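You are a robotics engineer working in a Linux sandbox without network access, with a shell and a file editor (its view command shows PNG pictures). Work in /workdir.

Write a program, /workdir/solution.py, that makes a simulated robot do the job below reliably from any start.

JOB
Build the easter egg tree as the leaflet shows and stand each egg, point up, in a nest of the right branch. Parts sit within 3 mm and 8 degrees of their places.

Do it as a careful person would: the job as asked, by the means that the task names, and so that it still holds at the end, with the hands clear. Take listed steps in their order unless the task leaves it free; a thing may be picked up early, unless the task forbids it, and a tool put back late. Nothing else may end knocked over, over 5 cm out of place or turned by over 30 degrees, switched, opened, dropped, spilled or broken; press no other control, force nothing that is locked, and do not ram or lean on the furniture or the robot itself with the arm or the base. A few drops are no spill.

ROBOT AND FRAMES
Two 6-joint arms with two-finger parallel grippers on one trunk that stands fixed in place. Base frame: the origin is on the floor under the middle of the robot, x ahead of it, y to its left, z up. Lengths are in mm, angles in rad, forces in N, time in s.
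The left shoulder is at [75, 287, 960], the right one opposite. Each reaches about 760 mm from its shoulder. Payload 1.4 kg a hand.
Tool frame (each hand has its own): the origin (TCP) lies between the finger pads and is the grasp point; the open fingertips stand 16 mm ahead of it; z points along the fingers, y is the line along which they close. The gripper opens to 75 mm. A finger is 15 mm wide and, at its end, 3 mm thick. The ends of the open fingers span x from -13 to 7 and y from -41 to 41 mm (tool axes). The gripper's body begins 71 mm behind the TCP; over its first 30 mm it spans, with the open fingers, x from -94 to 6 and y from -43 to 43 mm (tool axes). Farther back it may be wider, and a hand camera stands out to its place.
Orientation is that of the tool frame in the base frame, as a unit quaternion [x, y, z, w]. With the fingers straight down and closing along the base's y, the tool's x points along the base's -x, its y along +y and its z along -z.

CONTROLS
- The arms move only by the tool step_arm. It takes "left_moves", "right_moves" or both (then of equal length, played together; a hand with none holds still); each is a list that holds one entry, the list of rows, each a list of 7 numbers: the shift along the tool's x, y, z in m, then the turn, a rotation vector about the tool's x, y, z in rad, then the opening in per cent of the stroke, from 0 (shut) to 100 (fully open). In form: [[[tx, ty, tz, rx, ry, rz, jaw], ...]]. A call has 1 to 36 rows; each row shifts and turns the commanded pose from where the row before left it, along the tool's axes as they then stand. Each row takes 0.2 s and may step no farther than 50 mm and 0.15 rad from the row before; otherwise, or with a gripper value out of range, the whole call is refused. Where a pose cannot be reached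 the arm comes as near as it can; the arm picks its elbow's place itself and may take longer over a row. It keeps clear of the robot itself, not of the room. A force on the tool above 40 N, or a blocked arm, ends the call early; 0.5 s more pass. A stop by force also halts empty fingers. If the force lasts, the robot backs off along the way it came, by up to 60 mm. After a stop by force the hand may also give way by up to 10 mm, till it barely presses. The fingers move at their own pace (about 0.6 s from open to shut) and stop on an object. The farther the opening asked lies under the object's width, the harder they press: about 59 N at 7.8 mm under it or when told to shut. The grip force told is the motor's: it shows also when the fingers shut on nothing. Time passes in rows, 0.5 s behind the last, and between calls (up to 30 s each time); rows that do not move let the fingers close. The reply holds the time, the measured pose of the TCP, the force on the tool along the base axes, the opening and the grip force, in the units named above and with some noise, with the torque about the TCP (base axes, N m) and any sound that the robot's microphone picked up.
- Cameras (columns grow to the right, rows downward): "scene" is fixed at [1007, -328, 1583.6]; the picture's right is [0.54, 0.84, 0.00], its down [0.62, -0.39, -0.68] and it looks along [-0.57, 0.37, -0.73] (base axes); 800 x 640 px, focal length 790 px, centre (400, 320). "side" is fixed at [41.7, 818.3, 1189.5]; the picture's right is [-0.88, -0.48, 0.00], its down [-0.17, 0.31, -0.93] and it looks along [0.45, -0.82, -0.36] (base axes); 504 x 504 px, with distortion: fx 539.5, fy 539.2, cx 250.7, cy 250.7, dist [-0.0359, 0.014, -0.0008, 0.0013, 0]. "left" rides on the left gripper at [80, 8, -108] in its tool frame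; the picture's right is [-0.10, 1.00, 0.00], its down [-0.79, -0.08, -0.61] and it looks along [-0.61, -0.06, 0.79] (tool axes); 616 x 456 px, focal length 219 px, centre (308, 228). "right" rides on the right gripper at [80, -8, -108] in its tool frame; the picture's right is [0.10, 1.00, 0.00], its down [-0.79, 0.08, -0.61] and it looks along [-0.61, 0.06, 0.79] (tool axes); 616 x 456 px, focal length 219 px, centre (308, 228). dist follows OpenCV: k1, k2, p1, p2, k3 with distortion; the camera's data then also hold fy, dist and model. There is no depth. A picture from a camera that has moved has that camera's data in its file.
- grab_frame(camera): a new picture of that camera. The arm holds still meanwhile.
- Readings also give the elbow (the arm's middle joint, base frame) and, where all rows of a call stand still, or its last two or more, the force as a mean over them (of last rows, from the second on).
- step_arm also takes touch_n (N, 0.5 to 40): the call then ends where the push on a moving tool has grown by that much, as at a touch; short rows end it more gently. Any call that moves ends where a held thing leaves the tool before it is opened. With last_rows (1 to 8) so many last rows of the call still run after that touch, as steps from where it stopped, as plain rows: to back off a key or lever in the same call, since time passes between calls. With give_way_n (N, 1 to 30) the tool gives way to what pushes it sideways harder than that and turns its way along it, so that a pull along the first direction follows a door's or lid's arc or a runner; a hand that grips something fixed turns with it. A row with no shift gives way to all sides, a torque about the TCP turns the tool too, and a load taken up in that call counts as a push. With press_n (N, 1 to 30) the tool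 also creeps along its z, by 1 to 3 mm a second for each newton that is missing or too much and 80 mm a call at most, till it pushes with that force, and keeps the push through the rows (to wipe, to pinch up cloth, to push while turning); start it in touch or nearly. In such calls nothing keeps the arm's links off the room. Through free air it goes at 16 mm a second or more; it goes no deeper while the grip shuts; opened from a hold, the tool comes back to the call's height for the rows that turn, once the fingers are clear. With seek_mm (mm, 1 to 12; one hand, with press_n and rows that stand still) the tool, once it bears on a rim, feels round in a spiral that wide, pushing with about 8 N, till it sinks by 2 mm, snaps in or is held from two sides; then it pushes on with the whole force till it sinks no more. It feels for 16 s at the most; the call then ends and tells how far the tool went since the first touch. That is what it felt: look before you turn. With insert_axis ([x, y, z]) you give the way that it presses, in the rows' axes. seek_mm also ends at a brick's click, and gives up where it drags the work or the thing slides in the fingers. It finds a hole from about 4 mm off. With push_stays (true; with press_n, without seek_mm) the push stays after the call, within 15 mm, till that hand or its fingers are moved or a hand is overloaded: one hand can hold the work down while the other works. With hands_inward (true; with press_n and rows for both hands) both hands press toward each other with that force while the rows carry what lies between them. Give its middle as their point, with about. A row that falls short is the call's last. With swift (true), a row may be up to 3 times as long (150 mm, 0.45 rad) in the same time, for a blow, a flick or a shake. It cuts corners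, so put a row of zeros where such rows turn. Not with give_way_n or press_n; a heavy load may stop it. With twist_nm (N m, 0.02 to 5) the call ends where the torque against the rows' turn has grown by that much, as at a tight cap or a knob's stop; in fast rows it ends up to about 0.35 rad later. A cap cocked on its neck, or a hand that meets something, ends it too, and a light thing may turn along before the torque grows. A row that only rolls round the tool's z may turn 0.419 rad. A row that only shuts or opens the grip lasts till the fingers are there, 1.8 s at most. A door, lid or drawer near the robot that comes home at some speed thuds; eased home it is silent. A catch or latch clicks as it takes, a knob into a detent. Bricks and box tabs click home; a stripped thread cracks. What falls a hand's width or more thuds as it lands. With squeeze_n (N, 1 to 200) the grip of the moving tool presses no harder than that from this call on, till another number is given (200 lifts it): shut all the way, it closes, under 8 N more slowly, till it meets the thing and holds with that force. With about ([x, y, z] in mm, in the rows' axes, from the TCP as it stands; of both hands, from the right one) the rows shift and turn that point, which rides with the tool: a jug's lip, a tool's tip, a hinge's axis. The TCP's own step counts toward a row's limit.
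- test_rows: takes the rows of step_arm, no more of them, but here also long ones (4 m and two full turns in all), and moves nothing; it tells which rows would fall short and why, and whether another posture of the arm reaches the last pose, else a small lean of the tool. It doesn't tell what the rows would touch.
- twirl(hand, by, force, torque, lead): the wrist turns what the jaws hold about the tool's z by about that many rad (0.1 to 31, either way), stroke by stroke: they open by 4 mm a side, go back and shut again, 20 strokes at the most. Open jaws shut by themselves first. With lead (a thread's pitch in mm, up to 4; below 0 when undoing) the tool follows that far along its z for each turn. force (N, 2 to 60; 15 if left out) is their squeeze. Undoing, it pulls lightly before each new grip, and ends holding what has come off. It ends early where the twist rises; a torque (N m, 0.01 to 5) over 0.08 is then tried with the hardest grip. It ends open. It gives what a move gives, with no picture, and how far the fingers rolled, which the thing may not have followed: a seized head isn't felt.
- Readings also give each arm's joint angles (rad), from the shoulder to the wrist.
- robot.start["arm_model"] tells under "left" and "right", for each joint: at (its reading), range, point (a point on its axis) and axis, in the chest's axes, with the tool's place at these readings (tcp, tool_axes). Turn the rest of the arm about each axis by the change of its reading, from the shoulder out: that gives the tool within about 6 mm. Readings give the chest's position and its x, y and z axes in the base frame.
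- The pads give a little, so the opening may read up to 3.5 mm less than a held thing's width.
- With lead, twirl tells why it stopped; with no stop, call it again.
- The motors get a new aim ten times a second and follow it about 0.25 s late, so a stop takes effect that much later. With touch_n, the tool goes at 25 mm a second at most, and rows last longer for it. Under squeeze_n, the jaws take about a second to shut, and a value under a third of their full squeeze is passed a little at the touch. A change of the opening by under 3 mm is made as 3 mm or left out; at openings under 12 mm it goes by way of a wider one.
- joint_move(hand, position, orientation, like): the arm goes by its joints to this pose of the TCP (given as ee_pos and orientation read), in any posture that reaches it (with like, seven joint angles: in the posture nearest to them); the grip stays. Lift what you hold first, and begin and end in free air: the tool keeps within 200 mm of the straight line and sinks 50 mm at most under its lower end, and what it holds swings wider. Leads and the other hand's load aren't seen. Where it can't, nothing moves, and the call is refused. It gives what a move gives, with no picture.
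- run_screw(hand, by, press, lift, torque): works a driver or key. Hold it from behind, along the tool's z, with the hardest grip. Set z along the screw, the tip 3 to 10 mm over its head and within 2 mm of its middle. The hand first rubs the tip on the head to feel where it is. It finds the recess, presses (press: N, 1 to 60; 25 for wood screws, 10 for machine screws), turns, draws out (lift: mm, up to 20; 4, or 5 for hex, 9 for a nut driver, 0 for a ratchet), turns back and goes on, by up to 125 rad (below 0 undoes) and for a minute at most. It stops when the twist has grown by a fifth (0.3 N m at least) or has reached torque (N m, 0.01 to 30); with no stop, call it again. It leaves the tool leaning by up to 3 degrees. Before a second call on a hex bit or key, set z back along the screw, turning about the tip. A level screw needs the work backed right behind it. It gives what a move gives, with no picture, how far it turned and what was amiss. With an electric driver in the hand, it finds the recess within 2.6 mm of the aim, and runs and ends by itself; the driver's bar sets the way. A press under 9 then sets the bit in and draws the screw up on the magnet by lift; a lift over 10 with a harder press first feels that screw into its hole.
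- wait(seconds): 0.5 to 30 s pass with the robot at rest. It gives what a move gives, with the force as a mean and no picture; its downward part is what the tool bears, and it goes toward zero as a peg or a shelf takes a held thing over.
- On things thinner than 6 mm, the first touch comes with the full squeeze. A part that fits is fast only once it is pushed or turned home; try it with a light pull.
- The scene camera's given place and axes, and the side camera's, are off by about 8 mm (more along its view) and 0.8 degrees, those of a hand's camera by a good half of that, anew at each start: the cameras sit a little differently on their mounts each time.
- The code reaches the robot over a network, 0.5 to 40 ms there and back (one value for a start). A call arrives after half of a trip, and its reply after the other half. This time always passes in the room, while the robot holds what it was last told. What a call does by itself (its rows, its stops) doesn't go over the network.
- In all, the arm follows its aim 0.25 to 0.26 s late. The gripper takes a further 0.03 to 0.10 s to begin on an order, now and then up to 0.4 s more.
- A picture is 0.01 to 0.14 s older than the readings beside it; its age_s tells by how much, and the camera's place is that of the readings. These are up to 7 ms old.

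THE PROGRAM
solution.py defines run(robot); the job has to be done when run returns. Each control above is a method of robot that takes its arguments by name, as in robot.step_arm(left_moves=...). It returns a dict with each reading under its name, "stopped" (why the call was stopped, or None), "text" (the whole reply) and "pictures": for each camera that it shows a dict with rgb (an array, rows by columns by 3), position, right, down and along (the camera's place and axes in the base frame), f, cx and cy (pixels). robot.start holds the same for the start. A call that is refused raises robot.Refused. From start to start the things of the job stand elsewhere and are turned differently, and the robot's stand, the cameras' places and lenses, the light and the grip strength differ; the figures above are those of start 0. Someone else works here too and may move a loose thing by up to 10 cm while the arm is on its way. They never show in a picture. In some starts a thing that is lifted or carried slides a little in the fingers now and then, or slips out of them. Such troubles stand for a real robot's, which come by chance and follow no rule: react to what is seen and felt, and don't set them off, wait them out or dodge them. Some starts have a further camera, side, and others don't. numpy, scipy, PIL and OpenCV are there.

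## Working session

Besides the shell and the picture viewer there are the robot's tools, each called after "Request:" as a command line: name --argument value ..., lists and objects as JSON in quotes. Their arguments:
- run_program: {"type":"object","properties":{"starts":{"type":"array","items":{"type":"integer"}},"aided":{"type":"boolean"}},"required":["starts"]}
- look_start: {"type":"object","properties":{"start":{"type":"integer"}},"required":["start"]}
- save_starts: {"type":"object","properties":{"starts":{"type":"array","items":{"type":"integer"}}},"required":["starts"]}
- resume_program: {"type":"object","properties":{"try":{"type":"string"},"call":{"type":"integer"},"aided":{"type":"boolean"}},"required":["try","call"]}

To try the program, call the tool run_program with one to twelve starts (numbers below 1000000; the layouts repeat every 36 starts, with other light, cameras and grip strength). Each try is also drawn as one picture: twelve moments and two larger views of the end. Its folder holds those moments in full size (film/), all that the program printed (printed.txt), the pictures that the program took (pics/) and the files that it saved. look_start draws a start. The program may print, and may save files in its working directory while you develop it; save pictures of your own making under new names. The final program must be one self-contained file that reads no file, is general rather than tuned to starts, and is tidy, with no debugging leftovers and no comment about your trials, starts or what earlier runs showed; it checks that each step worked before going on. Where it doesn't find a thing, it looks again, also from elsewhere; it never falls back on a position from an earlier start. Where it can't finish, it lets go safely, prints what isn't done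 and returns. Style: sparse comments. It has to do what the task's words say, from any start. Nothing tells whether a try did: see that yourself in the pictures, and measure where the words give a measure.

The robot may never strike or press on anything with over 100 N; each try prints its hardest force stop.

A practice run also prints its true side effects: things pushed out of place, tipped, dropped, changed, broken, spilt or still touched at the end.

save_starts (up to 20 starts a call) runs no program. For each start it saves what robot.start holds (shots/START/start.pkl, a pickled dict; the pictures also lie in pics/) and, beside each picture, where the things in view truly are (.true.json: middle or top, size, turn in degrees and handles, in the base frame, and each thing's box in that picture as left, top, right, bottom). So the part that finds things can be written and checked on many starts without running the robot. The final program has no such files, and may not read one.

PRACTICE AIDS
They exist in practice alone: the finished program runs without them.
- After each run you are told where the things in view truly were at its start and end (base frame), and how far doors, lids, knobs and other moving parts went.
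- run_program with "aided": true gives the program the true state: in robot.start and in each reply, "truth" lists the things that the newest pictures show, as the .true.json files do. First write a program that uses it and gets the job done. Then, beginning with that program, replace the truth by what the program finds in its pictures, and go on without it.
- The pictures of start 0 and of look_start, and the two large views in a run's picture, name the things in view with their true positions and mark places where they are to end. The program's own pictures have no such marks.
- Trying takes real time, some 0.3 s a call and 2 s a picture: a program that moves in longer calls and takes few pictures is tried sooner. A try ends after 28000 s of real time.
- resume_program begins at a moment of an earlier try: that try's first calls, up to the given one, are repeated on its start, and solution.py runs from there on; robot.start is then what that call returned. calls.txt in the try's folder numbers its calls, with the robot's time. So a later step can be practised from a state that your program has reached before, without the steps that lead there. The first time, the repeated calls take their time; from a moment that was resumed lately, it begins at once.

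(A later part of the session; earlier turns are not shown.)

```bash
cd /workdir; cat src/c_vision.py
```

```text
# ---------------------------------------------------------------- seeing

def mode(samples, start, width):
    for _ in range(6):
        weight = np.exp(-0.5 * (((samples - start) / width) ** 2).sum(1))
        start = (weight @ samples + 2 * start) / (weight.sum() + 2)
    return start


TONE_LEAST, TONE_STEP, TONE_CELLS = np.array([-0.9, -1.1, -2.4]), np.array([0.016, 0.02, 0.15]), (140, 140, 22)


@cache
def colour_table():
    """The odds of each stuff, on a grid of colours."""
    cells, table = np.float32(np.indices(TONE_CELLS).reshape(3, -1).T * TONE_STEP + TONE_LEAST), []
    for path, spread in COLOURS.values():
        beads = np.concatenate([np.linspace(a, b, 8) for a, b in zip(path, path[1:])])
        table.append(((1 + cdist(cells / spread, beads / spread, 'sqeuclidean') / 8) ** -5.5).mean(1) / np.prod(spread) / 16)
    return np.float32(table)


def camera(picture):
    return pose(picture['position'], Rotation.from_matrix(np.c_[picture['right'], picture['down'], picture['along']]).as_matrix())


class View:
    """A picture from a camera whose pose is the body `eye`."""

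    def __init__(self, picture, eye):
        self.eye, self.f = eye, picture['f']
        self.centre = np.array([picture['cx'], picture['cy']]) - 0.5
        self.rgb = cv2.GaussianBlur(np.asarray(picture['rgb'], np.float32), (0, 0), 0.6)
        self.size = np.array(self.rgb.shape[1::-1])
        r, g, b = np.log(self.rgb + 8).transpose(2, 0, 1)
        self.tone = np.stack([r - g, g - b, (r + g + b) / 3], -1)

    def project(self, points):
        c = apply(inv(self.eye.T), points)
        return c[..., :2] / np.maximum(c[..., 2:], 1e-3) * self.f + self.centre

    def inside(self, u, border=0):
        return ((u >= border) & (u <= self.size - 1 - border)).all(-1)

    def rays(self, u):
        return unit(np.c_[(u - self.centre) / self.f, np.ones(len(u))])

    def cast(self, things, u):
        T = self.eye.T
        return cast(things, T[:3, 3], self.rays(u) @ T[:3, :3].T)

    def grid(self, step):
        return np.mgrid[:self.size[1]:step, :self.size[0]:step][::-1].transpose(1, 2, 0)

    def at(self, image, u):
        u = np.rint(np.clip(u, 0, self.size - 1)).astype(int)
        return image[u[..., 1], u[..., 0]]

    def balance(self, things, board=None):
        """Rate each pixel as each stuff, with the board and the table setting the colours. Returns the board's."""
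        u = self.grid(8).reshape(-1, 2)
        tones, on_board = self.at(self.tone, u), self.cast(things, u)[2] == STUFFS.index('board')
        width, step = np.array([0.05, 0.07, 0.4]), np.mean(COLOURS['table'][0], 0)
        if board is None:
            fits = [np.exp(-0.5 * (((tones[:, None] - tones[on_board][::5] - d) / width) ** 2).sum(2)) for d in (0, step)]
            board = tones[on_board][::5][(fits[0][on_board].sum(0) * fits[1].sum(0)).argmax()]
        board = mode(tones[on_board], board, width)
        table = mode(tones[~on_board], board + step, width)
        light = table - step if (self.at(self.rgb, u)[on_board, 0] > 250).sum() > 0.3 * on_board.sum() else board
        cells = [np.ravel_multi_index(np.moveaxis(np.rint((self.tone - zero - TONE_LEAST) / TONE_STEP).astype(int), 2, 0), TONE_CELLS, 'clip')
                 for zero in (light, board)]
        self.odds = np.array([odds[cells[i in PALE]] for i, odds in enumerate(colour_table())])
        # For each stuff: 1 where a pixel may be of it, -1 where it is plainly another, 0 where that cannot be told.
        rival = self.odds[:-1].max(0)
        agree = self.odds > rival / 5
        agree[PALE] = agree[PALE].any(0)
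        akin = agree.copy()
        for kin in (REDS, GREENS, OCHRES):
            akin[kin] |= agree[kin].any(0)
        self.verdict = (np.int8(agree) - ~akin) * (rival > np.maximum(self.odds[-1], 0.3))
        return board

    def verdicts(self, stuff, u):
        col, row = np.moveaxis(np.clip(u + 0.5, 0, self.size - 1).astype(int), -1, 0)
        return self.verdict[stuff, row, col] * self.inside(u)

    def samples(self, things, wanted, margin):
        """Points on the wanted things, in the camera's axes, with their stuffs; small patches get more than their share."""
        u = np.mgrid[-margin:self.size[0] + margin:6, -margin:self.size[1] + margin:6].reshape(2, -1).T
        depth, owner, stuff, _ = self.cast(things, u)
        patch = (owner + 1) * len(STUFFS) + stuff
        chance = np.sqrt(32 / np.bincount(patch)[patch]) * np.array([thing in wanted for thing in things] + [False])[owner]
        keep = np.random.default_rng(0).random(len(u)) < chance
        return self.rays(u[keep]) * depth[keep, None], stuff[keep]

    def discord(self, points, stuff, moves=np.zeros((1, 6))):
        """For each small move of the camera, the share of the points that fall on a wrong colour."""
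        c = points - moves[:, None, :3] - np.cross(moves[:, None, 3:], points)
        verdict = self.verdicts(stuff, c[..., :2] / np.maximum(c[..., 2:], 1) * self.f + self.centre)
        return ((verdict < 0).sum(1) + 5) / ((verdict != 0).sum(1) + 20)

    def align(self, things, wanted, cov, rng):
        """Move the camera, within the doubt `cov`, to where the picture's colours best agree with the things."""
        root, (points, stuff) = np.linalg.cholesky(cov), self.samples(things, wanted, 48)
        tries, best = rng.normal(size=(900, 6)), np.zeros((1, 6))
        for _ in range(7):
            tries = np.r_[best, tries]
            best = tries[np.argsort(self.discord(points, stuff, tries @ root.T) + 0.006 * (tries ** 2).sum(1))[:20]]
            tries = best[rng.integers(20, size=250)] + rng.multivariate_normal(np.zeros(6), np.cov(best.T) * 0.4, 250)
        self.eye.local = self.eye.local @ screw(root @ best[0])

    def locate(self, things, wanted, enough=0.45, widenings=(0, 2, 10, 4, 40)):
        """Fit the camera to the edges of the wanted things, by way of their colours if need be. Returns the fit's merit."""
        eye, start, cov, rng = self.eye, self.eye.local, self.eye.cov, np.random.default_rng(0)
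        best, wide = (-np.inf, start), cov + np.diag(np.repeat([2, 0.01], 3) ** 2)
        for i, widening in enumerate(widenings):
            eye.local, eye.cov = best[1] if i % 2 else start, wide * widening if widening else cov
            if widening:
                self.align(things, wanted, eye.cov, rng)
            refine([self], things, [eye], (12, 6, 3), wanted)
            found, off = self.last.found, twist(inv(start) @ eye.local)
            merit = found.sum() / (len(found) + 20) - 2 * self.discord(*self.samples(things, wanted, 0))[0]
            best = max(best, (merit - 0.02 * np.sqrt(off @ np.linalg.solve(wide, off)), eye.local), key=lambda fit: fit[0])
            if best[0] > enough:
                break
        merit, eye.local = best
        return merit

    def outline(self, things, wanted):
        """Points on the visible edges of the wanted things, their normals in the picture and what is on either side."""
        eye, parts = self.eye.T[:3, 3], []
        for thing in wanted:
            T = thing.T
            origin = apply(inv(T), eye)
            for solid in thing.solids:
                front = (solid.planes[:, :3] @ origin + solid.planes[:, 3] > 0)[solid.faces]
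                ends = solid.ends[(front[:, 0] != front[:, 1]) | (front.all(1) & solid.sharp)]
                gap = (6 if thing.kind == 'board' else 3) * max(np.linalg.norm(origin - solid.centre), 100) / self.f
                marks = np.r_[0, np.cumsum(np.linalg.norm(ends[:, 1] - ends[:, 0], axis=1))]
                along = np.arange(gap / 2, marks[-1], gap)
                k = np.searchsorted(marks, along) - 1
                way = unit(ends[k, 1] - ends[k, 0])
                x = ends[k, 0] + way * (along - marks[k])[:, None]
                rows = np.c_[x, apply(T, x), way @ T[:3, :3].T, np.full(len(x), things.index(thing))]
                ringed = (thing.kind in EGGS) & (rows[:, 5] < BOARD_LEVEL + 10)
                parts.append(rows[(x[:, 2] > solid.span[0]) & (x[:, 2] < solid.span[1]) & ~ringed])
        rows = np.concatenate(parts)
        rows = rows[self.inside(self.project(rows[:, 3:6]), 4)]
        local, world, way, owner = rows[:, :3], rows[:, 3:6], rows[:, 6:9], rows[:, 9].astype(int)
        u, far = self.project(world), np.linalg.norm(world - eye, axis=1)
        n = unit(self.project(world + 0.1 * way) - u) @ [[0, 1], [-1, 0]]
        depth, met, stuff, normal = (a.reshape(3, len(u), *a.shape[1:])
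                                     for a in self.cast(things, np.r_[u, u - 1.2 * n, u + 1.2 * n]))
        hidden = (depth[0] < far - 1) | ((met[1:] != owner) & (depth[1:] < far - 8)).any(0) | (met[1:] != owner).all(0)
        plain = (stuff[1] == stuff[2]) & ((normal[1] * normal[2]).sum(1) > 0.8) & (abs(depth[1] - depth[2]) < 8)
        keep = ~hidden & ~plain & (stuff[1:] != STUFFS.index('grip')).any(0)
        outward = (met[1] == owner) * 1.0 - (met[2] == owner)
        return SimpleNamespace(local=local[keep], owner=owner[keep], u=u[keep], n=n[keep], sides=stuff[1:, keep], outward=outward[keep])

    def across(self, m, steps):
        """The colours at these steps (pixels) across the outline m, and where they were taken."""
        line = np.float32(m.u[:, None] + m.n[:, None] * steps[:, None])
        beside = np.float32(m.n @ [[0, 1], [-1, 0]])[:, None]
        if not len(line):
            return np.zeros((0, len(steps), 3)), line
        return sum(cv2.remap(self.rgb, line + k * beside, None, cv2.INTER_LINEAR, borderMode=cv2.BORDER_REPLICATE)
                   for k in (-1, 0, 1)) / 3, line

    def match(self, things, wanted, reach):
        """The outline, with the best edge within reach (pixels) across each point and how good that edge is."""
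        m = self.outline(things, wanted)
        steps = np.arange(-reach - 5, reach + 5.1, 0.5)
        rgb, line = self.across(m, steps)
        slope = np.linalg.norm(np.gradient(rgb, axis=1), axis=2) * 2
        pixel = np.rint(np.clip(line, 0, self.size - 1)).astype(int)
        first, second = (self.odds[side[:, None], pixel[..., 1], pixel[..., 0]] for side in m.sides)
        vote = ndimage.uniform_filter1d((first - second) / (first + second + 1), 7, axis=1)
        change = (np.roll(vote, 6, 1) - np.roll(vote, -6, 1)) / 2
        alike = np.isin(m.sides, [STUFFS.index('bird'), STUFFS.index('board')]).all(0) | (m.sides[0] == m.sides[1])
        trust = np.where(alike[:, None], 0.3 * (reach < 5), np.clip(change + 0.2 * (reach < 5), 0, 1))
        peak = (slope >= np.roll(slope, 1, 1)) & (slope >= np.roll(slope, -1, 1)) & (abs(steps) <= reach) & (slope > 2.5)
        merit = peak * trust * np.minimum(slope / 12, 1)
        j = np.clip((merit * slope ** 0.3 * np.exp(-0.5 * (steps / reach) ** 2)).argmax(1), 1, len(steps) - 2)
        a, b, c = (slope[np.arange(len(j)), j + k] for k in (-1, 0, 1))
        m.goal = m.u + m.n * (steps[j] + np.clip(0.25 * (a - c) / np.minimum(a - 2 * b + c, -1e-6), -1, 1))[:, None]
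        m.weight = merit[np.arange(len(j)), j]
        return m


def refine(views, things, free, reaches, wanted=None):
    """Move the free bodies until the things' outlines lie on the edges in the views.

    Returns, for each thing, how many outline points were in sight and which share of them found an edge.
    """
    priors = [(vars(body).pop('rest', body.local), np.linalg.inv(body.cov)) for body in free]
    for reach in reaches:
        matches = [view.match(things, wanted or things, reach) for view in views]
        for tolerance in np.array([1, 0.7, 0.5, 0.4]) * reach / 4 + 0.3:
            H, g = block_diag(*[P for _, P in priors]), np.concatenate(
                [P @ twist(inv(body.local) @ rest) for body, (rest, P) in zip(free, priors)])
            poses = np.array([thing.T for thing in things])
            for view, m in zip(views, matches):
                world = np.einsum('nij,nj->ni', poses[m.owner, :3], np.c_[m.local, np.ones(len(m.local))])
                m.miss = ((m.goal - view.project(world)) * m.n).sum(1)
                c = apply(inv(view.eye.T), world)
                push = (np.c_[m.n, -(m.n * c[:, :2]).sum(1) / c[:, 2]] * view.f / c[:, 2:]) @ view.eye.T[:3, :3].T
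                J = np.zeros((len(world), 6 * len(free)))
                for i, body in enumerate(free):
                    sign = np.array([body in thing.chain() for thing in things])[m.owner] * 1.0 - (body is view.eye)
                    k, T = np.flatnonzero(sign), body.T
                    along = push[k] @ T[:3, :3] * sign[k, None]
                    J[k, 6 * i:6 * i + 6] = np.c_[along, np.cross(apply(inv(T), world[k]), along)]
                weight = m.weight / (1 + (m.miss / tolerance) ** 2) ** 2 / max(0.7, tolerance) ** 2
                # Blur and shade shift and swell each outline as a whole, by a part of a pixel.
                slack = np.c_[0.2 * m.n, 0.4 * m.outward][:, None] * (m.owner[:, None] == np.unique(m.owner))[..., None]
                rows = np.c_[J, m.miss, slack.reshape(len(J), 3 * slack.shape[1])]
                M, n = rows.T @ (rows * weight[:, None]), len(g) + 1
                M = M[:n, :n] - M[:n, n:] @ np.linalg.solve(M[n:, n:] + np.eye(len(M) - n), M[n:, :n])
                H, g = H + M[:-1, :-1], g + M[:-1, -1]
            for body, d in zip(free, np.linalg.solve(H, g).reshape(-1, 6)):
                body.local = body.local @ screw(d)
    cov = np.linalg.inv(H)
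    for i, body in enumerate(free):
        body.cov = cov[6 * i:6 * i + 6, 6 * i:6 * i + 6]
    for view, m in zip(views, matches):
        view.last, m.found = m, (m.weight > 0.05) & (abs(m.miss) < 1)
    owner, found = np.concatenate([m.owner for m in matches]), np.concatenate([m.found for m in matches])
    return {thing: ((owner == i).sum(), found[owner == i].sum() / max((owner == i).sum(), 1)) for i, thing in enumerate(things)}


# ---------------------------------------------------------------- finding

LYING_EGG = (4, 4, 0.5, 1.5, 1.5, 15)


def resting(kind):
    """The ways a thing can rest on a level surface, as poses about a point of that surface."""
    def spun(T, step, end=360):
        return [upright((0, 0, 0), yaw) @ T for yaw in np.arange(0, end, step) * DEG]

    if kind in REACH:
        return spun(np.eye(4), 4, 180)
    if kind == 'bird':
        sides = [pose((0, 32 * s, 13.5), turn(0, 99 * s * DEG)) for s in (-1, 1)]
        return spun(np.eye(4), 8) + spun(sides[0], 8) + spun(sides[1], 8)
    lying = pose((-24, 0, 13.5), turn(1, np.pi / 2)) if kind == 'trunk piece' else pose((-21.3, 0, 27), turn(1, 104 * DEG))
    return [np.eye(4)] + ([] if kind == 'foot' else spun(lying, 15))


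@cache
def skin(kind):
    """Points spread over a thing's surface, with their normals, the area each stands for and their stuff."""
    rng, parts = np.random.default_rng(0), []
    solids = [solid for solid in SHAPES[kind] if solid.span != UNSEEN]
    for solid in solids:
        t = solid.triangles
        area = np.linalg.norm(np.cross(t[:, 1] - t[:, 0], t[:, 2] - t[:, 0]), axis=1) / 2
        k = rng.choice(len(t), 400, p=area / area.sum())
        points = np.einsum('nk,nkj->nj', rng.dirichlet([1, 1, 1], 400), t[k])
        bare = np.flatnonzero(np.all([(other.distance(points) > 0.19) | (other is solid) for other in solids], 0))
        few = bare[:180 // len(solids)]
        parts.append((points[few], solid.normals[k[few]], np.full(len(few), area.sum() * len(bare) / 400 / len(few)),
                      np.full(len(few), solid.stuff)))
    return [np.concatenate(a) for a in zip(*parts)]


def likeness(views, things, thing):
    """A thing's pixels: the share with a wrong colour (of its worst stuff), the count with the right one, the share in sight."""
    points, normals, area, stuff = skin(thing.kind)
    points, normals, tally, shown = apply(thing.T, points), normals @ thing.T[:3, :3].T, np.zeros((3, len(STUFFS))), 0
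    for view in views:
        to_eye, u = view.eye.T[:3, 3] - points, view.project(points)
        far = np.linalg.norm(to_eye, axis=1)
        facing, bare = (to_eye * normals).sum(1) / far, view.cast(things, u)[0] > far - 1.5
        pixels, verdict = area * facing * (facing > 0.3) * (view.f / far) ** 2, view.verdicts(stuff, u) * bare
        tally += [np.bincount(stuff, pixels * view.inside(u) * (verdict == sign), len(STUFFS)) for sign in (-1, 0, 1)]
        shown = max(shown, pixels @ (bare & view.inside(u)) / pixels.sum())
    return SimpleNamespace(wrong=(tally[0] / ((1, 0.5, 1) @ tally + 30)).max(), right=tally[2].sum(), shown=shown)


def gains(view, things):
    """For every third pixel: how much better each stuff explains it than the things do, and their depth."""
    u = view.grid(3)
    depth, _, stuff, _ = view.cast(things, u.reshape(-1, 2))
    odds, stuff = view.odds[:, ::3, ::3], stuff.reshape(u.shape[:2])
    known = np.where(stuff < 2, odds[:2].max(0), np.take_along_axis(odds, stuff[None], 0)[0])
    return np.clip(np.log((odds + 1) / (known + 1)), -2.5, 2.5) * view.verdict[:, ::3, ::3].any(0), depth.reshape(u.shape[:2])


def evidence(views, maps, surface, T, shifts):
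    """How much a thing posed at T and moved by each of the shifts adds to explaining the views."""
    points, normals, area, stuff = surface
    points, normals, total = apply(T, points), normals @ T[:3, :3].T, 0
    for view, (gain, depth) in zip(views, maps):
        to_eye = view.eye.T[:3, 3] - points - shifts[:, None]
        far = np.linalg.norm(to_eye, axis=2)
        pixels = area * np.maximum((to_eye * normals).sum(2), 0) * view.f ** 2 / far ** 3
        u = view.project(points + shifts[:, None])
        col, row = np.moveaxis(((np.clip(u, 0, view.size - 3) + 1.5) / 3).astype(int), 2, 0)
        total = total + (gain[stuff, row, col] * pixels * view.inside(u) * (depth[row, col] > far - 6)).sum(1)
    return total


def candidates(views, things, kind, spots, seats):
    """The likeliest poses of one more thing of this kind, resting on one of the spots, and the seats that it may be in."""
    maps, surface, rests = [gains(view, things) for view in views], skin(kind), resting(kind)
    hint = 0
    for view, (gain, _) in zip(views, maps):
        near, u = ndimage.uniform_filter(gain[SHAPES[kind][0].stuff], 3), view.project(spots + UP * 16)
        hint = hint + np.maximum(near[tuple((np.clip(u, 0, view.size - 1)[:, ::-1] / 3).astype(int).T)], 0) * view.inside(u)
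    spots = spots[np.argsort(-hint)[:max(min((hint > 0.5).sum(), 900), 1)]]
    scores = np.array([evidence(views, maps, surface, T, spots) for T in rests])
    ways, least = np.array([T[:3, 2] for T in rests]), max(0.2 * scores.max(), 30)
    found = []
    for standing in (True, False) * 4:
        i, j = np.unravel_index((scores * ((ways[:, 2:] > 0.5) == standing)).argmax(), scores.shape)
        if scores[i, j] > least:
            found.append(shifted(rests[i], spots[j]))
            scores[np.ix_(np.linalg.norm(ways - ways[i], axis=1) < 1, np.linalg.norm(spots - spots[j], axis=1) < 14)] = 0
    return found, [T for T in seats if evidence(views, maps, surface, T, np.zeros((1, 3)))[0] > least]


def wings(view, things):
    """The red patches in a view that have pale wood all round them and are none of the things, each as its pixels."""
    red = view.odds[REDS].max(0) > np.delete(view.odds, REDS, 0).max(0)
    pale = view.odds[PALE].max(0) > np.delete(view.odds, PALE, 0).max(0) / 4
    labels, found = ndimage.label(red, np.ones((3, 3)))[0], []
    for i, (rows, cols) in enumerate(ndimage.find_objects(labels)):
        window = np.s_[max(rows.start - 5, 0):rows.stop + 5, max(cols.start - 5, 0):cols.stop + 5]
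        away, green = ndimage.distance_transform_edt(labels[window] != i + 1), view.rgb[window][..., 1]
        rim = (away > 2) & (away < 3.5)
        if 8 < (away == 0).sum() < 3000 and pale[window][rim].mean() > 0.65:
            half = (np.percentile(green[away == 0], 10) + np.median(green[rim])) / 2
            patch, rim = (np.argwhere(mask)[:, ::-1] + (window[1].start, window[0].start) for mask in ((away < 2) & (green < half), rim))
            within, around = (np.isin(view.cast(things, u)[2], REDS).sum() / max(len(u), 1) for u in (patch, rim))
            vivid = len(patch) > 20 and np.percentile(view.at(view.tone, patch)[:, 0], 80) > np.median(view.at(view.tone, rim)[:, 0]) + 0.35
            if vivid and (within < 0.2 or around > within - 0.15):
                found.append(patch)
    return found


def bird_candidates(views, things, kind, spots, seats):
    """The bird has the board's colour, so it is sought by its wing: resting poses that lay the wing on a red patch."""
    found, best = [], []
    for view in views:
        eye = view.eye.T[:3, 3]
        for patch, rest, level in product(wings(view, things), resting(kind), (spots[:, 2].min(), spots[:, 2].max())):
            ray = view.eye.T[:3, :3] @ np.r_[(patch.mean(0) - view.centre) / view.f, 1]
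            corners = apply(rest, [(x, -7.4 * np.sign(ray @ rest[:3, 1]), z) for x, z in WING]) + UP * level
            shift = eye + ray * (corners[:, 2].mean() - eye[2]) / ray[2] - corners.mean(0)
            triangle = np.c_[view.project(corners + shift), np.ones(3)]
            shared = (np.c_[patch, np.ones(len(patch))] @ np.linalg.pinv(triangle) > -0.03).all(1).sum()
            overlap = shared / (abs(np.linalg.det(triangle)) * 0.6 + len(patch) - shared)
            if overlap > 0.65 and ray[2] < 0 and np.linalg.norm(spots - shift - UP * level, axis=1).min() < 9:
                found.append((shifted(rest, shift + UP * level), overlap))
    for T, _ in sorted(found, key=lambda pair: -pair[1]):
        if all(np.linalg.norm((T - other)[:3] * (1, 1, 1, 0.02)) > 0.5 for other in best):
            best.append(T)
    return best[:12], seats


def riders(things, thing):
    return [other for other in things if thing in other.chain()]


def fit_alone(views, things, thing, T, spread, reaches):
    """Fit one thing, with all that it carries, from the pose T, and tell how well the views bear it out."""
    thing.put(T, spread, thing.parent)
    refine(views, things, [thing], reaches, riders(things, thing))
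    found, weight, miss = np.concatenate([(view.last.found, view.last.weight, view.last.miss) for view in views], 1)
    fit = likeness(views, things, thing)
    fit.quality = (found + weight * np.exp(-2 * miss ** 2)).sum() / (len(miss) + 10) - fit.wrong
    fit.share, fit.T, fit.cov = found.sum() / max(len(miss), 1), thing.T, thing.cov
    return fit


def as_it_is(views, things, thing, favour):
    """The thing's present estimate as a fit, favoured over others."""
    T, cov = thing.T, thing.cov
    fit = fit_alone(views, things, thing, T, np.ones(6), (3, 1.5))
    fit.T, fit.cov, fit.quality = T, cov, fit.quality + favour
    return fit


def keep_best(thing, fits):
    best = max(fits, key=lambda fit: fit.quality)
    thing.put(best.T, np.zeros(6), thing.parent)
    thing.cov = best.cov
    return best


def fit_spin(views, things, thing):
    """Turn a thing with a square peg about its axis to where the peg's edges stand out best."""
    start, angles, scores = thing.local, np.arange(-45, 45, 3) * DEG, []
    for angle in angles:
        thing.local, score = start @ upright((0, 0, 0), angle), 0
        for view in views:
            m = view.outline(things, [thing])
            tones = np.log(view.across(m, np.arange(-1.4, 1.5, 0.7))[0][m.local[:, 2] > PEGS[thing.kind][0] + 1] + 8)
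            contrast = np.linalg.norm(tones[:, 2:] - tones[:, :-2], axis=2).max(1)
            score += (contrast / (contrast + 0.12) - 0.3).sum()
        scores.append(score + np.exp(-(angle / 0.15) ** 2))
    thing.local = start @ upright((0, 0, 0), angles[np.argmax(scores)])
    thing.cov[5, 5] += (2 * DEG) ** 2
    refine(views, things, [thing], (2, 1.5), [thing])


def fit_tipping(views, things, branch):
    """Fit a branch and all above it, trying the angles that an egg may have tipped it to."""
    level = upright(branch.T[:3, 3], heading(branch.T))
    poses = [branch.T] + [level @ pose(R=turn(1, angle * DEG)) for angle in (0, -3.5, 3.5, -7, 7)]
    keep_best(branch, [fit_alone(views, things, branch, T, (3, 2, 1, 2, 2, 1.5), (7, 3, 1.5)) for T in poses])


def fit_tilt(views, things, egg, usual):
    """Fit an egg from its usual pose, which is favoured, from its present one and from poses that are rolled over."""
    def fit(T):
        return fit_alone(views, things, egg, T, (3, 3, 3, 8, 8, 8), (6, 3, 1.5))

    def rolled(T, angle, count):
        belly = pose(UP * EGG_BELLY)
        return [fit(T @ belly @ screw(np.r_[0, 0, 0, turn(2, k * 2 * np.pi / count)[0] * angle * DEG]) @ inv(belly)) for k in range(count)]

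    present, cov = egg.T, egg.cov
    plain = fit_alone(views, things, egg, usual, (2, 2, 1, 2, 2, 2), (5, 2.5, 1.5))
    plain.quality += 0.12
    if np.allclose(usual, present):
        plain.T, plain.cov = present, cov
    fits = [plain, fit(present)] + rolled(usual, 28, 5)
    if keep_best(egg, fits).share < 0.75:
        fits += rolled(usual, 75, 7)
    best = keep_best(egg, fits)
    reverse = best.T @ pose(UP * 55, turn(0, np.pi))
    return best if best is plain else keep_best(egg, fits + rolled(best.T, 20, 4) + [fit(reverse)])


def fit_lying(views, things, egg):
    """Fit a loose egg as standing after all, or as lying on its side and pointing any way."""
    belly, (standing, *lying) = apply(egg.T, UP * EGG_BELLY), resting(egg.kind)
    belly[2] = BOARD_LEVEL - 12 * (belly[2] < BOARD_LEVEL + 14.5)
    fits = [as_it_is(views, things, egg, 0.06)] if abs(egg.T[2, 2] - lying[0][2, 2]) < 0.08 else []
    fits += [fit_alone(views, things, egg, shifted(T, belly), LYING_EGG, (6, 3, 1.5)) for T in [standing] + lying[::2]]
    return keep_best(egg, fits)


def fit_slid(views, things, part, way):
    """Fit a held part as if it had slid along the fingers."""
    poses = [shifted(part.T, way * far) for far in (-5, 4, 8, 13, 18)]
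    return keep_best(part, [as_it_is(views, things, part, 0.08)] + [
        fit_alone(views, things, part, T, (2, 2, 2, 1.5, 1.5, 1.5), (5, 2.5, 1.5)) for T in poses])


def fit_widely(views, things, thing, axes, spread):
    """Fit a thing from many poses that are strewn round its present one by `spread` (mm, degrees) in the given axes."""
    rng, fits = np.random.default_rng(0), [as_it_is(views, things, thing, 0.15)]
    for scale in np.linspace(1.2, 0.4, 24):
        best = keep_best(thing, fits)
        if best.share > 0.8:
            break
        frame = pose(apply(best.T, skin(thing.kind)[0].mean(0)), axes)
        T = frame @ screw(rng.normal(size=6) * spread * np.repeat([scale, scale * DEG], 3)) @ inv(frame) @ best.T
        fits.append(fit_alone(views, things, thing, T, (4, 4, 4, 6, 6, 6), (10, 5, 2.5, 1.5)))
    return keep_best(thing, fits)


def find(views, things, kind, spots, seats):
    """The best fit of one more thing of this kind to the views, with the trust that it earns; or None."""
    thing, fits = Thing(kind, np.eye(4), np.ones(6)), []
    for seated, poses in enumerate((bird_candidates if kind == 'bird' else candidates)(views, things, kind, spots, seats)):
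        for T in poses:
            lying = lean(T) > 1
            spread = LYING_EGG if kind in EGGS else (5, 5, 2, 10, 10, 15)
            spread = (3, 3, 3, 5, 5, 10) if seated else spread if lying else (5, 5, 0.1, 0.1, 0.1, 15)
            fit = fit_alone(views, things + [thing], thing, T, spread, (8, 4, 2, 1.5))
            if seated and kind in EGGS:
                fit = fit_tilt(views, things + [thing], thing, T)
            fit.thing = Thing(kind, fit.T, spread)
            fit.trust = (fit.quality + 0.25 * (kind == 'bird') - (0.25 if kind in EGGS else 0.1) * lying) * min(fit.shown / (0.5 if seated else 0.7), 1)
            if fit.quality > 0.35 and fit.wrong < 0.3 and fit.right > 60 and (seated or Room(things).gap(part_balls(kind, fit.T)) > -6):
                fits.append(fit)
    return max(fits, key=lambda fit: fit.trust * fit.right ** 0.2, default=None)


def find_board(view, level):
    """Where a level board at this height best lies between table on all sides, as the view shows it."""
    area = Thing('board', upright((450, 0, level)), np.ones(6))
    area.solids = [Solid(box((-250, 250), (-600, 600), (-1, 0)), 'board')]
    view.balance([area])
    cells = np.mgrid[50:950:5, -800:800:5].transpose(1, 2, 0)
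    u = view.project(np.dstack([cells, np.full(cells.shape[:2], level)]))
    table, board = view.at(view.odds[0], u), view.at(view.odds[1], u)
    vote = np.float32((board - table) / (board + table + 1) * view.inside(u))
    best = []
    for yaw in np.arange(-9, 10, 3) * DEG:
        off = abs(np.mgrid[-230:231:5, -440:441:5].transpose(1, 2, 0) @ turn(2, yaw)[:2, :2]) - (150, 370)
        edge = off.max(2)
        score = cv2.filter2D(vote, -1, np.float32(np.where(edge < 0, 0.3 + 0.7 * (edge > -40), -1.0 * (edge < 40))),
                             borderType=cv2.BORDER_CONSTANT)
        best.append((score.max(), yaw, *cells.reshape(-1, 2)[score.argmax()]))
    _, yaw, x, y = max(best)
    return upright((x, y, level), yaw)
```

```bash
cd /workdir; cat src/d_arm.py
```

```text
# ---------------------------------------------------------------- arms

class Mishap(Exception):
    """A step did not go as it should."""


UPPER, FORE, WRIST, BEND, TCP = 264.0, 252.24, 74.0, 0.24017, np.array([44.0, 0.0, 166.3])
LOWEST = np.array([-2.3, -1.45, 0.44, -1.47, -1.47, -1.97])
HIGHEST = np.array([2.3, 1.97, 2.95, 1.47, 1.47, 1.97])
PLAY = np.array([3.0, 1.0, 0.7, 0.8, 2.0, 1.3]) / 1000
LAG = np.array([(-7, -28, -22, -19, -13, -13), (6, 22, 16, 16, 11, 12)]) / 1000
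# How far off the joints' zeros, their sag, the pose of the arm's foot and that of the camera's mount may be.
DOUBT = np.diag(np.r_[0.018, 0.025, 0.025, 0.055, 0.05, 0.055, [0.014] * 6, np.repeat([11, 0.012, 3.5, 0.008], 3)] ** 2)
STROKE, SPARE = 75.0, 0.07


def links(q):
    """The middles of the shoulder, the elbow and both wrist joints, from the arm's foot."""
    pitch = np.cumsum(q[1:4]) - (0, BEND, 0)
    out = 20 + np.r_[0, np.cumsum((UPPER, FORE, WRIST) * np.sin(pitch))]
    return np.c_[out * np.cos(q[0]), out * np.sin(q[0]), np.r_[0, np.cumsum((UPPER, FORE, WRIST) * np.cos(pitch))]]


def forward(q):
    R = turn(2, q[0]) @ turn(1, q[1] + q[2] + q[3]) @ turn(0, q[4]) @ turn(2, q[5])
    return pose(links(q)[3] + R @ TCP, R)


def inverse(T):
    wrist = T[:3, 3] - T[:3, :3] @ TCP
    swing = np.arctan2(wrist[1], wrist[0])
    M = turn(2, swing).T @ T[:3, :3]
    pitch = np.arctan2(M[0, 2], M[2, 2]) % (2 * np.pi)
    out, up = np.hypot(wrist[0], wrist[1]) - 20 - WRIST * np.sin(pitch), wrist[2] - WRIST * np.cos(pitch)
    bend = np.arccos(np.clip((out ** 2 + up ** 2 - UPPER ** 2 - FORE ** 2) / (2 * UPPER * FORE), -1, 1))
    lift = np.arctan2(out, up) - np.arctan2(FORE * np.sin(bend), UPPER + FORE * np.cos(bend))
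    return np.array([swing, lift, bend + BEND, pitch - lift - bend - BEND,
                     -np.arcsin(np.clip(M[1, 2], -1, 1)), np.arctan2(M[1, 0], M[1, 1])])


def load(q):
    """Roughly, the weight's lever on each joint."""
    levers = 0.62 * np.sin(np.cumsum(q[1:4]))
    return np.r_[0, np.cumsum(levers[::-1])[::-1], 0.4 * np.sin(q[4]) * np.cos(q[1:4].sum()), 0]


def slopes(f, x):
    """How the pose f(x) moves, in its own axes, with each element of x."""
    back = inv(f(x))
    return np.array([twist(back @ f(x + d)) for d in 1e-5 * np.eye(len(x))]).T / 1e-5


@cache
def hand_balls(opening):
    """Balls (x, y, z, radius) that fill out the hand, in the tool's axes."""
    z = np.array([15.5, 9, 1, -8, -18, -28, -38, -49, -60])
    backs, thicks = np.interp(-z, (-16, 11, 37, 60), (-7, -26, -47, -92)), np.interp(-z, (-16, 11, 37, 60), (3, 7, 17, 24))
    balls = [(x, side * (opening / 2 + y), c, np.interp(-c, (0, 60), (0, 4)))
             for c, back, thick in zip(z, backs, thicks) for x in np.linspace(back, 6.5, int((6.5 - back) / 11) + 2)
             for side in (-1, 1) for y in (0, thick)]
    balls += [(x, y, -79, 10) for x in np.linspace(-86, -2, 7) for y in np.linspace(-35, 35, 6)]
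    balls += [(-44, 0, c, 32) for c in (-105, -125, -145, -170)] + [(-82, 0, -98, 17)]
    return np.array(balls + [(x, 0, -120, 13) for x in range(-5, 75, 15)] + [(86, y, -116, 17) for y in (-7, 7)])


class Arm:
    """One arm: its readings, a running estimate of how they differ from the truth, and its moves."""

    def __init__(self, robot, name):
        self.robot, self.name, self.sign = robot, name, 1 if name == 'right' else -1
        self.foot = pose((60, -300 * self.sign, 960))
        self.read(robot.start)
        self.command, self.jaw, self.side, self.held = self.told, STROKE, np.zeros(6), None
        picture = robot.start['pictures'].get(name) or robot.grab_frame(camera=name)['pictures'][name]
        self.mount = inv(self.told) @ camera(picture)
        self.lag, self.bias, self.doubt = LAG.copy(), np.zeros(24), DOUBT.copy()
        self.eye, self.tone, self.forearm = Body(np.eye(4)), None, Thing('forearm', np.eye(4), np.ones(6))
        self.hand = Thing('hand', inv(self.mount), (4, 4, 4, 0.3, 0.3, 0.3), self.eye)
        self.predict()
        self.home = self.joints(pose((340, -250 * self.sign, 970), downward(0, 5 * DEG)))
        self.park = self.joints(pose((280, -460 * self.sign, 970), downward(-0.5 * self.sign, 0)))

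    def read(self, reply):
        self.reply, self.opening = reply, reply[self.name + '_grip_width']
        j = reply[self.name + '_joint angles']
        self.q = np.array([self.sign * j[0], j[1], j[3], j[4], self.sign * (j[5] - np.pi / 2), self.sign * j[6]])
        self.take(pose(reply[self.name + '_ee_pos'], Rotation.from_quat(reply[self.name + '_orientation']).as_matrix()), 0.001)

    def take(self, told, leeway):
        """Bring the joint angles, which may be off by about `leeway`, into line with the tool's pose as it is read."""
        scale, self.told = np.repeat([10, 1400], 3), told
        J, off = slopes(forward, self.q) * scale[:, None], twist(inv(self.foot @ forward(self.q)) @ told) * scale
        self.q = self.q + np.linalg.solve(J.T @ J + np.eye(6) / leeway ** 2, J.T @ off)

    def snap(self):
        """A new picture. The arm may have crept on since its last move; the picture's data tell where to."""
        picture = self.robot.grab_frame(camera=self.name)['pictures'][self.name]
        self.take(camera(picture) @ inv(self.mount), 0.01)
        self.predict()
        return View(picture, self.eye)

    def eye_at(self, q, side, bias):
        true = q + bias[:6] + bias[6:12] * load(q) - PLAY * side
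        return self.foot @ screw(bias[12:18]) @ forward(true) @ self.mount @ screw(bias[18:])

    def predict(self):
        self.eye.local = self.expected = self.eye_at(self.q, self.side, self.bias)
        self.H = slopes(lambda bias: self.eye_at(self.q, self.side, bias), self.bias)
        self.eye.cov = self.spread = self.H @ self.doubt @ self.H.T + np.diag(np.repeat([0.1, 3e-4], 3) ** 2)
        self.before = self.foot @ screw(self.bias[12:18])
        self.after = self.mount @ screw(self.bias[18:]) @ self.hand.local
        self.hand.solids = hand_shape(self.opening)
        self.forearm.local = self.foot @ pose(links(self.q)[1], turn(2, self.q[0]) @ turn(1, self.q[1] + self.q[2] - BEND))

    def allow(self):
        """Raise the doubt until it covers the camera's pose as first fitted; further fits keep to what was expected."""
        seen = self.eye.local
        off = twist(inv(self.expected) @ seen)
        for share in 0.002 * 2.0 ** np.arange(10):
            if off @ np.linalg.solve(self.spread, off) < 30:
                break
            self.doubt = self.doubt + share * DOUBT
            self.predict()
        self.eye.local, self.eye.rest, self.eye.cov = seen, self.expected, self.spread

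    def learn(self):
        """Take the camera's pose as fitted to a picture into the estimate."""
        seen, cov = self.eye.local, self.eye.cov
        gain = self.doubt @ self.H.T @ np.linalg.inv(self.spread)
        for _ in range(2):
            self.bias = self.bias + gain @ twist(inv(self.eye_at(self.q, self.side, self.bias)) @ seen)
        self.doubt = self.doubt - gain @ (self.spread - cov) @ gain.T
        self.predict()

    def tool(self, q, side=0):
        return self.before @ forward(q + self.bias[:6] + self.bias[6:12] * load(q) - PLAY * side) @ self.after

    def unsure(self, q):
        """By how many mm the tool may lie beside where it is expected at q."""
        J = slopes(lambda bias: self.eye_at(q, 0, bias) @ self.hand.local, self.bias)[:3]
        return np.sqrt(np.trace(J @ self.doubt @ J.T))

    def joints(self, T, side=0, spare=0):
        """The readings at which the tool is truly at T, or None if they lie over `spare` beyond the ranges in use."""
        q = inverse(inv(self.before) @ T @ inv(self.after)) - self.bias[:6] + PLAY * side
        q = q - self.bias[6:12] * load(q)
        return q if (q > LOWEST - spare).all() and (q < HIGHEST + spare).all() and q[2] + self.bias[2] > 0.3 else None

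    def balls(self, q, hand):
        """Balls that fill out the arm at q, with the given ones in its hand."""
        joints = apply(self.foot, links(q))
        motor = joints[3] - turn(2, q[0]) @ turn(1, q[1:4].sum()) @ (62, 0, 0)
        limbs = np.concatenate([np.linspace(a, b, n) for a, b, n in zip(joints, joints[1:], (5, 7, 2))] + [[motor]])[2:]
        return np.r_[np.c_[apply(self.tool(q), hand[:, :3]), hand[:, 3]], np.c_[limbs, np.full(len(limbs), 42)]]

    def send(self, aims, rest, **options):
        """Command the joint angles one after the other, then hold still for `rest` rows."""
        rows, jaw = [], float(np.clip(self.jaw / STROKE * 100, 0, 100))
        for aim in aims:
            goal = self.foot @ forward(aim)
            whole = twist(inv(self.command) @ goal)
            for left in range(int(max(np.linalg.norm(whole[:3]) / 48, np.linalg.norm(whole[3:]) / 0.145)) + 1, 0, -1):
                d = twist(inv(self.command) @ goal) / left
                self.command = self.command @ screw(d)
                rows.append([*map(float, d[:3] / 1000), *map(float, d[3:]), jaw])
        rows += [[0, 0, 0, 0, 0, 0, jaw]] * rest
        start = self.q
        for i in range(0, len(rows), 36):
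            reply = self.robot.step_arm(**{self.name + '_moves': [rows[i:i + 36]]}, **options)
            trouble = reply['stopped'] or next((key for key in reply if 'out of reach' in key), None)
            self.read(reply)
            if trouble:
                self.restart()
                break
            if self.held and self.opening < 8:
                trouble = f'the {self.held.kind} is lost'
                break
        self.doubt[:6, :6] += np.eye(6) * (0.004 ** 2 * np.linalg.norm(self.q - start) + 0.0003 ** 2)
        self.predict()
        if trouble:
            raise Mishap(f'the {self.name} arm stopped: {trouble}')

    def restart(self):
        """After a stop, make the commanded pose a known one again."""
        self.command = shifted(self.told, UP * 3)
        try:
            self.robot.joint_move(hand=self.name, position=self.command[:3, 3].tolist(), like=list(self.reply[self.name + '_joint angles']),
                                  orientation=Rotation.from_matrix(self.command[:3, :3]).as_quat().tolist())
        except self.robot.Refused:
            self.command = self.told
        self.read(self.robot.wait(seconds=0.5))

    def friction(self, q):
        """By how much each joint trails its command at q, going down and going up its range."""
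        return self.lag * (1 + 0.6 * (abs(load(q)) - (0, 1, 0.68, 0.2, 0.1, 0)))

    def follow(self, route, pace=42, ease=False, free=True):
        """Go through the joint angles of the route, at `pace` mm a row, commanding ahead by the joints' friction.

        With ease, the commands end in the middle of the friction, where no joint creeps on. A free move shows the friction.
        """
        aims, q, run = [], self.q, np.zeros(6)
        for goal in route:
            d = twist(inv(forward(q)) @ forward(goal))
            count = int(max(np.linalg.norm(d[:3]) / pace, np.linalg.norm(d[3:]) / 0.12, abs(goal - q).max() / 0.15)) + 1
            step = (goal - q) / count
            for _ in range(count):
                q, run = q + step, np.where(step * run > 0, run + step, step)
                self.side = np.clip(self.side + step / 0.003, -1, 1)
                aims.append(q + ([1 - self.side, 1 + self.side] * self.friction(q)).mean(0))
        self.send(aims + ([aims[-1], aims[-1], q + self.friction(q).mean(0)] if ease else []), 0 if ease else 2)
        for i in np.flatnonzero(free & (abs(run) > 0.009)):
            self.lag[int(run[i] > 0), i] += 0.4 * np.clip(q[i] - self.q[i], -0.01, 0.01)
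        self.lag = LAG * np.clip(self.lag / LAG, 0.15, 1.8)

    def line(self, T, pace=14):
        """Take the tool straight to T."""
        start = self.hand.T
        d = twist(inv(start) @ T)
        count = int(np.linalg.norm(d[:3]) / 25) + 1
        route = [self.joints(start @ screw(d * (k + 1) / count), 0, SPARE) for k in range(count)]
        if route[-1] is None:
            raise Mishap(f'the {self.name} arm cannot reach')
        self.follow([q for q in route if q is not None], pace, free=False)

    def run_up(self, away):
        """A small step in all joints, enough to free each from its friction, that moves the tool about by `away`."""
        J = self.hand.T[:3, :3] @ slopes(self.tool, self.q)[:3]
        least, plain = np.array([9, 20, 16, 16, 15, 15]) / 1000, np.linalg.pinv(J) @ away
        steps = [signs * np.maximum(least, signs * plain) for signs in map(np.array, product((-1, 1), repeat=6))]
        return min((step for step in steps if step[1] < 0), key=lambda step: np.linalg.norm(J @ step - away))

    def hit(self, T, away):
        """Back off and come to T, so that every joint ends moving and lands alike each time."""
        back = self.run_up(away)
        q = self.joints(T, -np.sign(back), SPARE)
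        if q is None:
            raise Mishap(f'the {self.name} arm cannot reach')
        self.follow([q + back, q + back, q + back / 2, q], 40, ease=True)

    def dip(self, angle):
        """Lower the arm by the shoulder alone; friction holds the other joints where they are."""
        aim = self.q + self.friction(self.q).mean(0)
        aim[1] = self.q[1] + self.friction(self.q)[1, 1]
        self.side[1] = 1
        self.send([aim + np.eye(6)[1] * angle * k / 3 for k in (1, 2, 3)], 2)

    def shut(self, force):
        self.jaw = 0
        self.send([], 3, squeeze_n=force)

    def open(self, opening):
        """Stop leaning on what is held, then let go."""
        self.send([self.q + self.friction(self.q).mean(0)], 0)
        self.jaw = opening
        self.send([], 1)
```

```bash
cd /workdir; cat src/e_plan.py
```

```text
# ---------------------------------------------------------------- planning

CEILING, LEVERS = 1040, np.array([450, 450, 330, 220, 160, 90])
FINGER = np.array([(6.5, 16), (-7, 16), (-26, -11)])


def downward(swing, tilt):
    """The fingers pointing down, then tilted about their closing line (below 0: the camera goes low) and swung round."""
    return turn(2, swing) @ np.diag([-1.0, 1, -1]) @ turn(1, tilt)


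def apart(a, b):
    return cdist(a[:, :3], b[:, :3]) - a[:, 3:] - b[:, 3]


class Room:
    """What is in the way: the solids of some things, and some balls."""

    def __init__(self, things, balls=np.zeros((0, 4))):
        placed = [(thing.T, solid) for thing in things for solid in thing.solids]
        self.bounds = np.array([[*apply(T, solid.centre), solid.radius] for T, solid in placed]).reshape(-1, 4)
        self.planes, self.balls = [solid.planes @ inv(T) for T, solid in placed], balls

    def gap(self, balls, least=25.0):
        near = apart(self.bounds, balls) < least
        for i in np.flatnonzero(near.any(1)):
            some, planes = balls[near[i]], self.planes[i]
            least = min(least, ((some[:, :3] @ planes[:, :3].T + planes[:, 3]).max(1) - some[:, 3]).min())
        return apart(self.balls, balls).min(initial=least)


def fixture(points, parent, stuff='grip'):
    thing = Thing('fixture', np.eye(4), np.ones(6))
    thing.parent, thing.solids = parent, [Solid(points, stuff, UNSEEN)]
    return thing


def part_balls(kind, T):
    return np.c_[apply(T, skin(kind)[0][::2]), np.ones(len(skin(kind)[0][::2]))]


def grasps(kind, T, ways):
    """Ways to hold a part that rests at T, in families that come to the same where it may be set down in `ways` turns.

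    A hold gives the tool's pose in the part's axes and the point and width between the pads; a rough one is unfit for pegs.
    """
    lying, families = lean(T) > 0.8, {}
    swings, tilts = np.arange(0, 360, 360 / max(ways, 24)), range(-90, 36, 10 if ways < 30 else 5)
    if lying:
        swings = np.arctan2(T[2, 1], T[2, 0]) / DEG + np.array([0, 180, -15, 15, 165, 195])
        tilts = [sign * tilt for sign in (-1, 1) for tilt in (35, 42, 48, 55, 62, 75, 90, 105, 120)]

    def hold(point, clear, width, swings=swings, tilts=tilts, rough=False, axes=np.eye(3)):
        """The point between the pads, the height that the fingertips stay above, the width and how the hand may be turned."""
        return point, clear, width, swings, tilts, rough, axes

    if kind in REACH:
        holds = [hold((0, 0, 7), 2.5, 24.6, (0, 180))]
        holds += [hold((x, 0, 9), 2.5, 45.8, (30, 150, 210, 330), (-20, -35, -50), True) for x in (-REACH[kind], REACH[kind])]
    elif kind == 'bird':
        holds = [hold((0, 0, 50.5), 0, 58, (90, 270), rough=True) if lying else hold((0, 0, 37), 27, 14.8, (0, 180))]
    elif kind == 'trunk piece' and lying:
        along = T[:3, :3].T @ turn(2, np.arctan2(T[1, 2], T[0, 2]))
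        holds = [hold((0, 0, 21), 6, 27), hold((0, 0, 31), 0, 62, (90, 270), (15, 0, -20, -40), True, along)]
    else:
        holds = [hold((0, 0, 24), 6, 27) if kind == 'trunk piece' else hold((0, 0, 24.5), 14.5, 42)]
    bottom = apply(T, np.concatenate([solid.points for solid in SHAPES[kind]]))[:, 2].min()
    for point, clear, width, swings, tilts, rough, axes in holds:
        for swing, tilt in product(swings, tilts):
            R, depth = axes @ downward(swing * DEG, tilt * DEG), 3
            for M, spare in ((T[:3, :3] @ R, apply(T, point)[2] - bottom - 2.5), (R, point[2] - clear)):
                if M[2, 2] < -0.45:
                    depth = max(depth, ((-FINGER @ M[2, ::2]).max() + abs(M[2, 1]) * (width / 2 + 12) - spare) / -M[2, 2])
            grasp = SimpleNamespace(T=pose(point - R[:, 2] * min(depth, 14), R), point=point, width=width, rough=rough)
            turns = (swing + 0.01) * ways // 360
            families.setdefault(rounded(upright((0, 0, 0), -turns * 2 * np.pi / ways) @ grasp.T), []).append(grasp)
    return list(families.values())


def rounded(T):
    return (np.rint(T[:3] * [50, 50, 50, 2] + 0.01) + 0.0).tobytes()


def strain(q):
    """A cost for postures near the ends of the joints' ranges, and for a stretched arm."""
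    if q is None:
        return np.inf
    left = np.minimum(q - LOWEST, HIGHEST - q)
    return ((60 * np.maximum(0.2 - left, 0) ** 2 + 250 * np.maximum(-left, 0)).sum()
            + 40 * max(load(q)[1] - 1.45, 0) ** 2 + 120 * max(0.7 - q[2], 0) ** 2)


class Rater:
    """Rates the tool's poses at a place and straight above it, by the arm's posture and the room round the hand."""

    def __init__(self, things, supports, balls):
        self.room, self.floor, self.known = Room([thing for thing in things if thing not in supports], balls), Room(supports), {}

    def __call__(self, arm, T, opening, lift, least=0):
        key = arm, opening, lift, rounded(T)
            self.known[key] = self.rate(arm, T, hand_balls(opening), lift, least)

    def rate(self, arm, T, hand, lift, least):
        postures, cost = [arm.joints(shifted(T, UP * up), 0, 0.035 - 0.01 * least) for up in (0, lift)], 0
        if postures[0] is None or postures[1] is None:
            return np.inf
        for q in (*postures, np.mean(postures, 0)):
            balls = arm.balls(q, hand)
            gap = min(self.room.gap(balls, 14), self.floor.gap(balls[balls[:, 3] > 5], 14))
            sunk = -self.floor.gap(balls, 0)
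            if gap < least or sunk > 1 - least:
                return np.inf
            cost = max(cost, strain(q) + ((14 - gap) / 4) ** 2 + 6 * max(3 - gap, 0) + 15 * sunk + q[4] ** 2 / 2)
        over = arm.joints(shifted(T, UP * (lift + 40)))
        roofed = over is not None and self.room.gap(arm.balls(over, hand), 8) < 8
        return cost + 5 * roofed + (T[2, 0] + 0.2) ** 2 * 2 + max(q[0] * arm.sign, 0)


def route(arm, goal, room, hand, effort):
    """Joint angles, one a row, that take the arm to the goal well clear of the room but for both ends; or None."""
    rng, ends = np.random.default_rng(0), [(balls, room.gap(balls)) for balls in (arm.balls(q, hand) for q in (arm.q, goal))]
    front = np.flatnonzero(hand[:, 3] < 2)

    def free(q):
        balls = arm.balls(q, hand)
        margin = min([20] + [gap - 1 + 0.15 * max(np.linalg.norm((balls - end)[front], axis=1).max() - 35, 0) for end, gap in ends])
        return balls[0, 2] < CEILING and room.gap(balls, margin) >= margin

    def between(a, b, step):
        return np.linspace(a, b, int(np.linalg.norm(arm.balls(a, hand) - arm.balls(b, hand), axis=1).max() / step) + 2)[1:]

    def grow(tree, aim):
        """Lengthen the tree's nearest path toward the aim as far as it is free."""
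        path = min(tree, key=lambda path: np.linalg.norm((path[-1] - aim) * LEVERS))
        way = list(takewhile(free, between(path[-1], aim, 8)))
        if way:
            tree.append(path + way[-1:])
        return way and way[-1]

    trees, aim = ([[arm.q]], [[goal]]), goal
    for turn_no in range(effort):
        near, far = trees[turn_no % 2], trees[1 - turn_no % 2]
        reached = [] if aim is None else grow(near, aim)
        if len(reached) and np.array_equal(grow(far, reached), reached):
            break
        if rng.random() < 0.6:
            step = rng.normal(size=3) * rng.choice([10, 40]) + UP * rng.choice([20, 70])
            aim = arm.joints(shifted(arm.tool(far[rng.integers(len(far))][-1]), step))
        else:
            aim = np.clip(rng.dirichlet([1, 1, 1]) @ [arm.q, goal, arm.home] + rng.normal(size=6) * 0.3, LOWEST, HIGHEST)
    else:
        return None
    corners = trees[0][-1] + trees[1][-1][::-1]
    marks, q, rows = [q for a, b in zip(corners, corners[1:]) for q in between(a, b, 30)], arm.q, []
    while marks:
        k = next((k for k in range(len(marks) - 1, 0, -1) if all(map(free, between(q, marks[k], 8)[::-1]))), 0)
        spent = 0
        for q in between(q, marks[k], 4):
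            spent += 4 / np.clip(1.6 * room.gap(arm.balls(q, hand)), 8, 40)
            if spent >= 0.9:
                rows, spent = rows + [q], 0
        marks, rows = marks[k + 1:], rows + [q]
    return rows


def vantages(arm, target, worth):
    """Postures with the target in the camera's view, the best first: near, and with a line of sight of high worth."""
    found = []
    for bearing, out, up, aside, tilt in product(range(0, 360, 30), (70, 120, 180, 260), (40, 90, 150), (0, -35, 35, -70, 70), (0, -20, -40)):
        T = pose(target + turn(2, bearing * DEG) @ (-out, 0, up), downward((bearing + aside) * DEG, tilt * DEG))
        camera = T @ arm.mount
        x, y, z = apply(inv(camera), target)
        if abs(x) < 0.95 * z and -0.7 * z < y < 0.45 * z and T[2, 3] < 1030:
            q, ray = arm.joints(T), target - camera[:3, 3]
            if strain(q) < 1:
                found.append(((worth(unit(ray)) if worth else 1) * 200 / max(np.linalg.norm(ray), 190) - 0.06 * np.linalg.norm(q - arm.q), q))
    return [q for _, q in sorted(found, key=lambda pair: -pair[0])]
```

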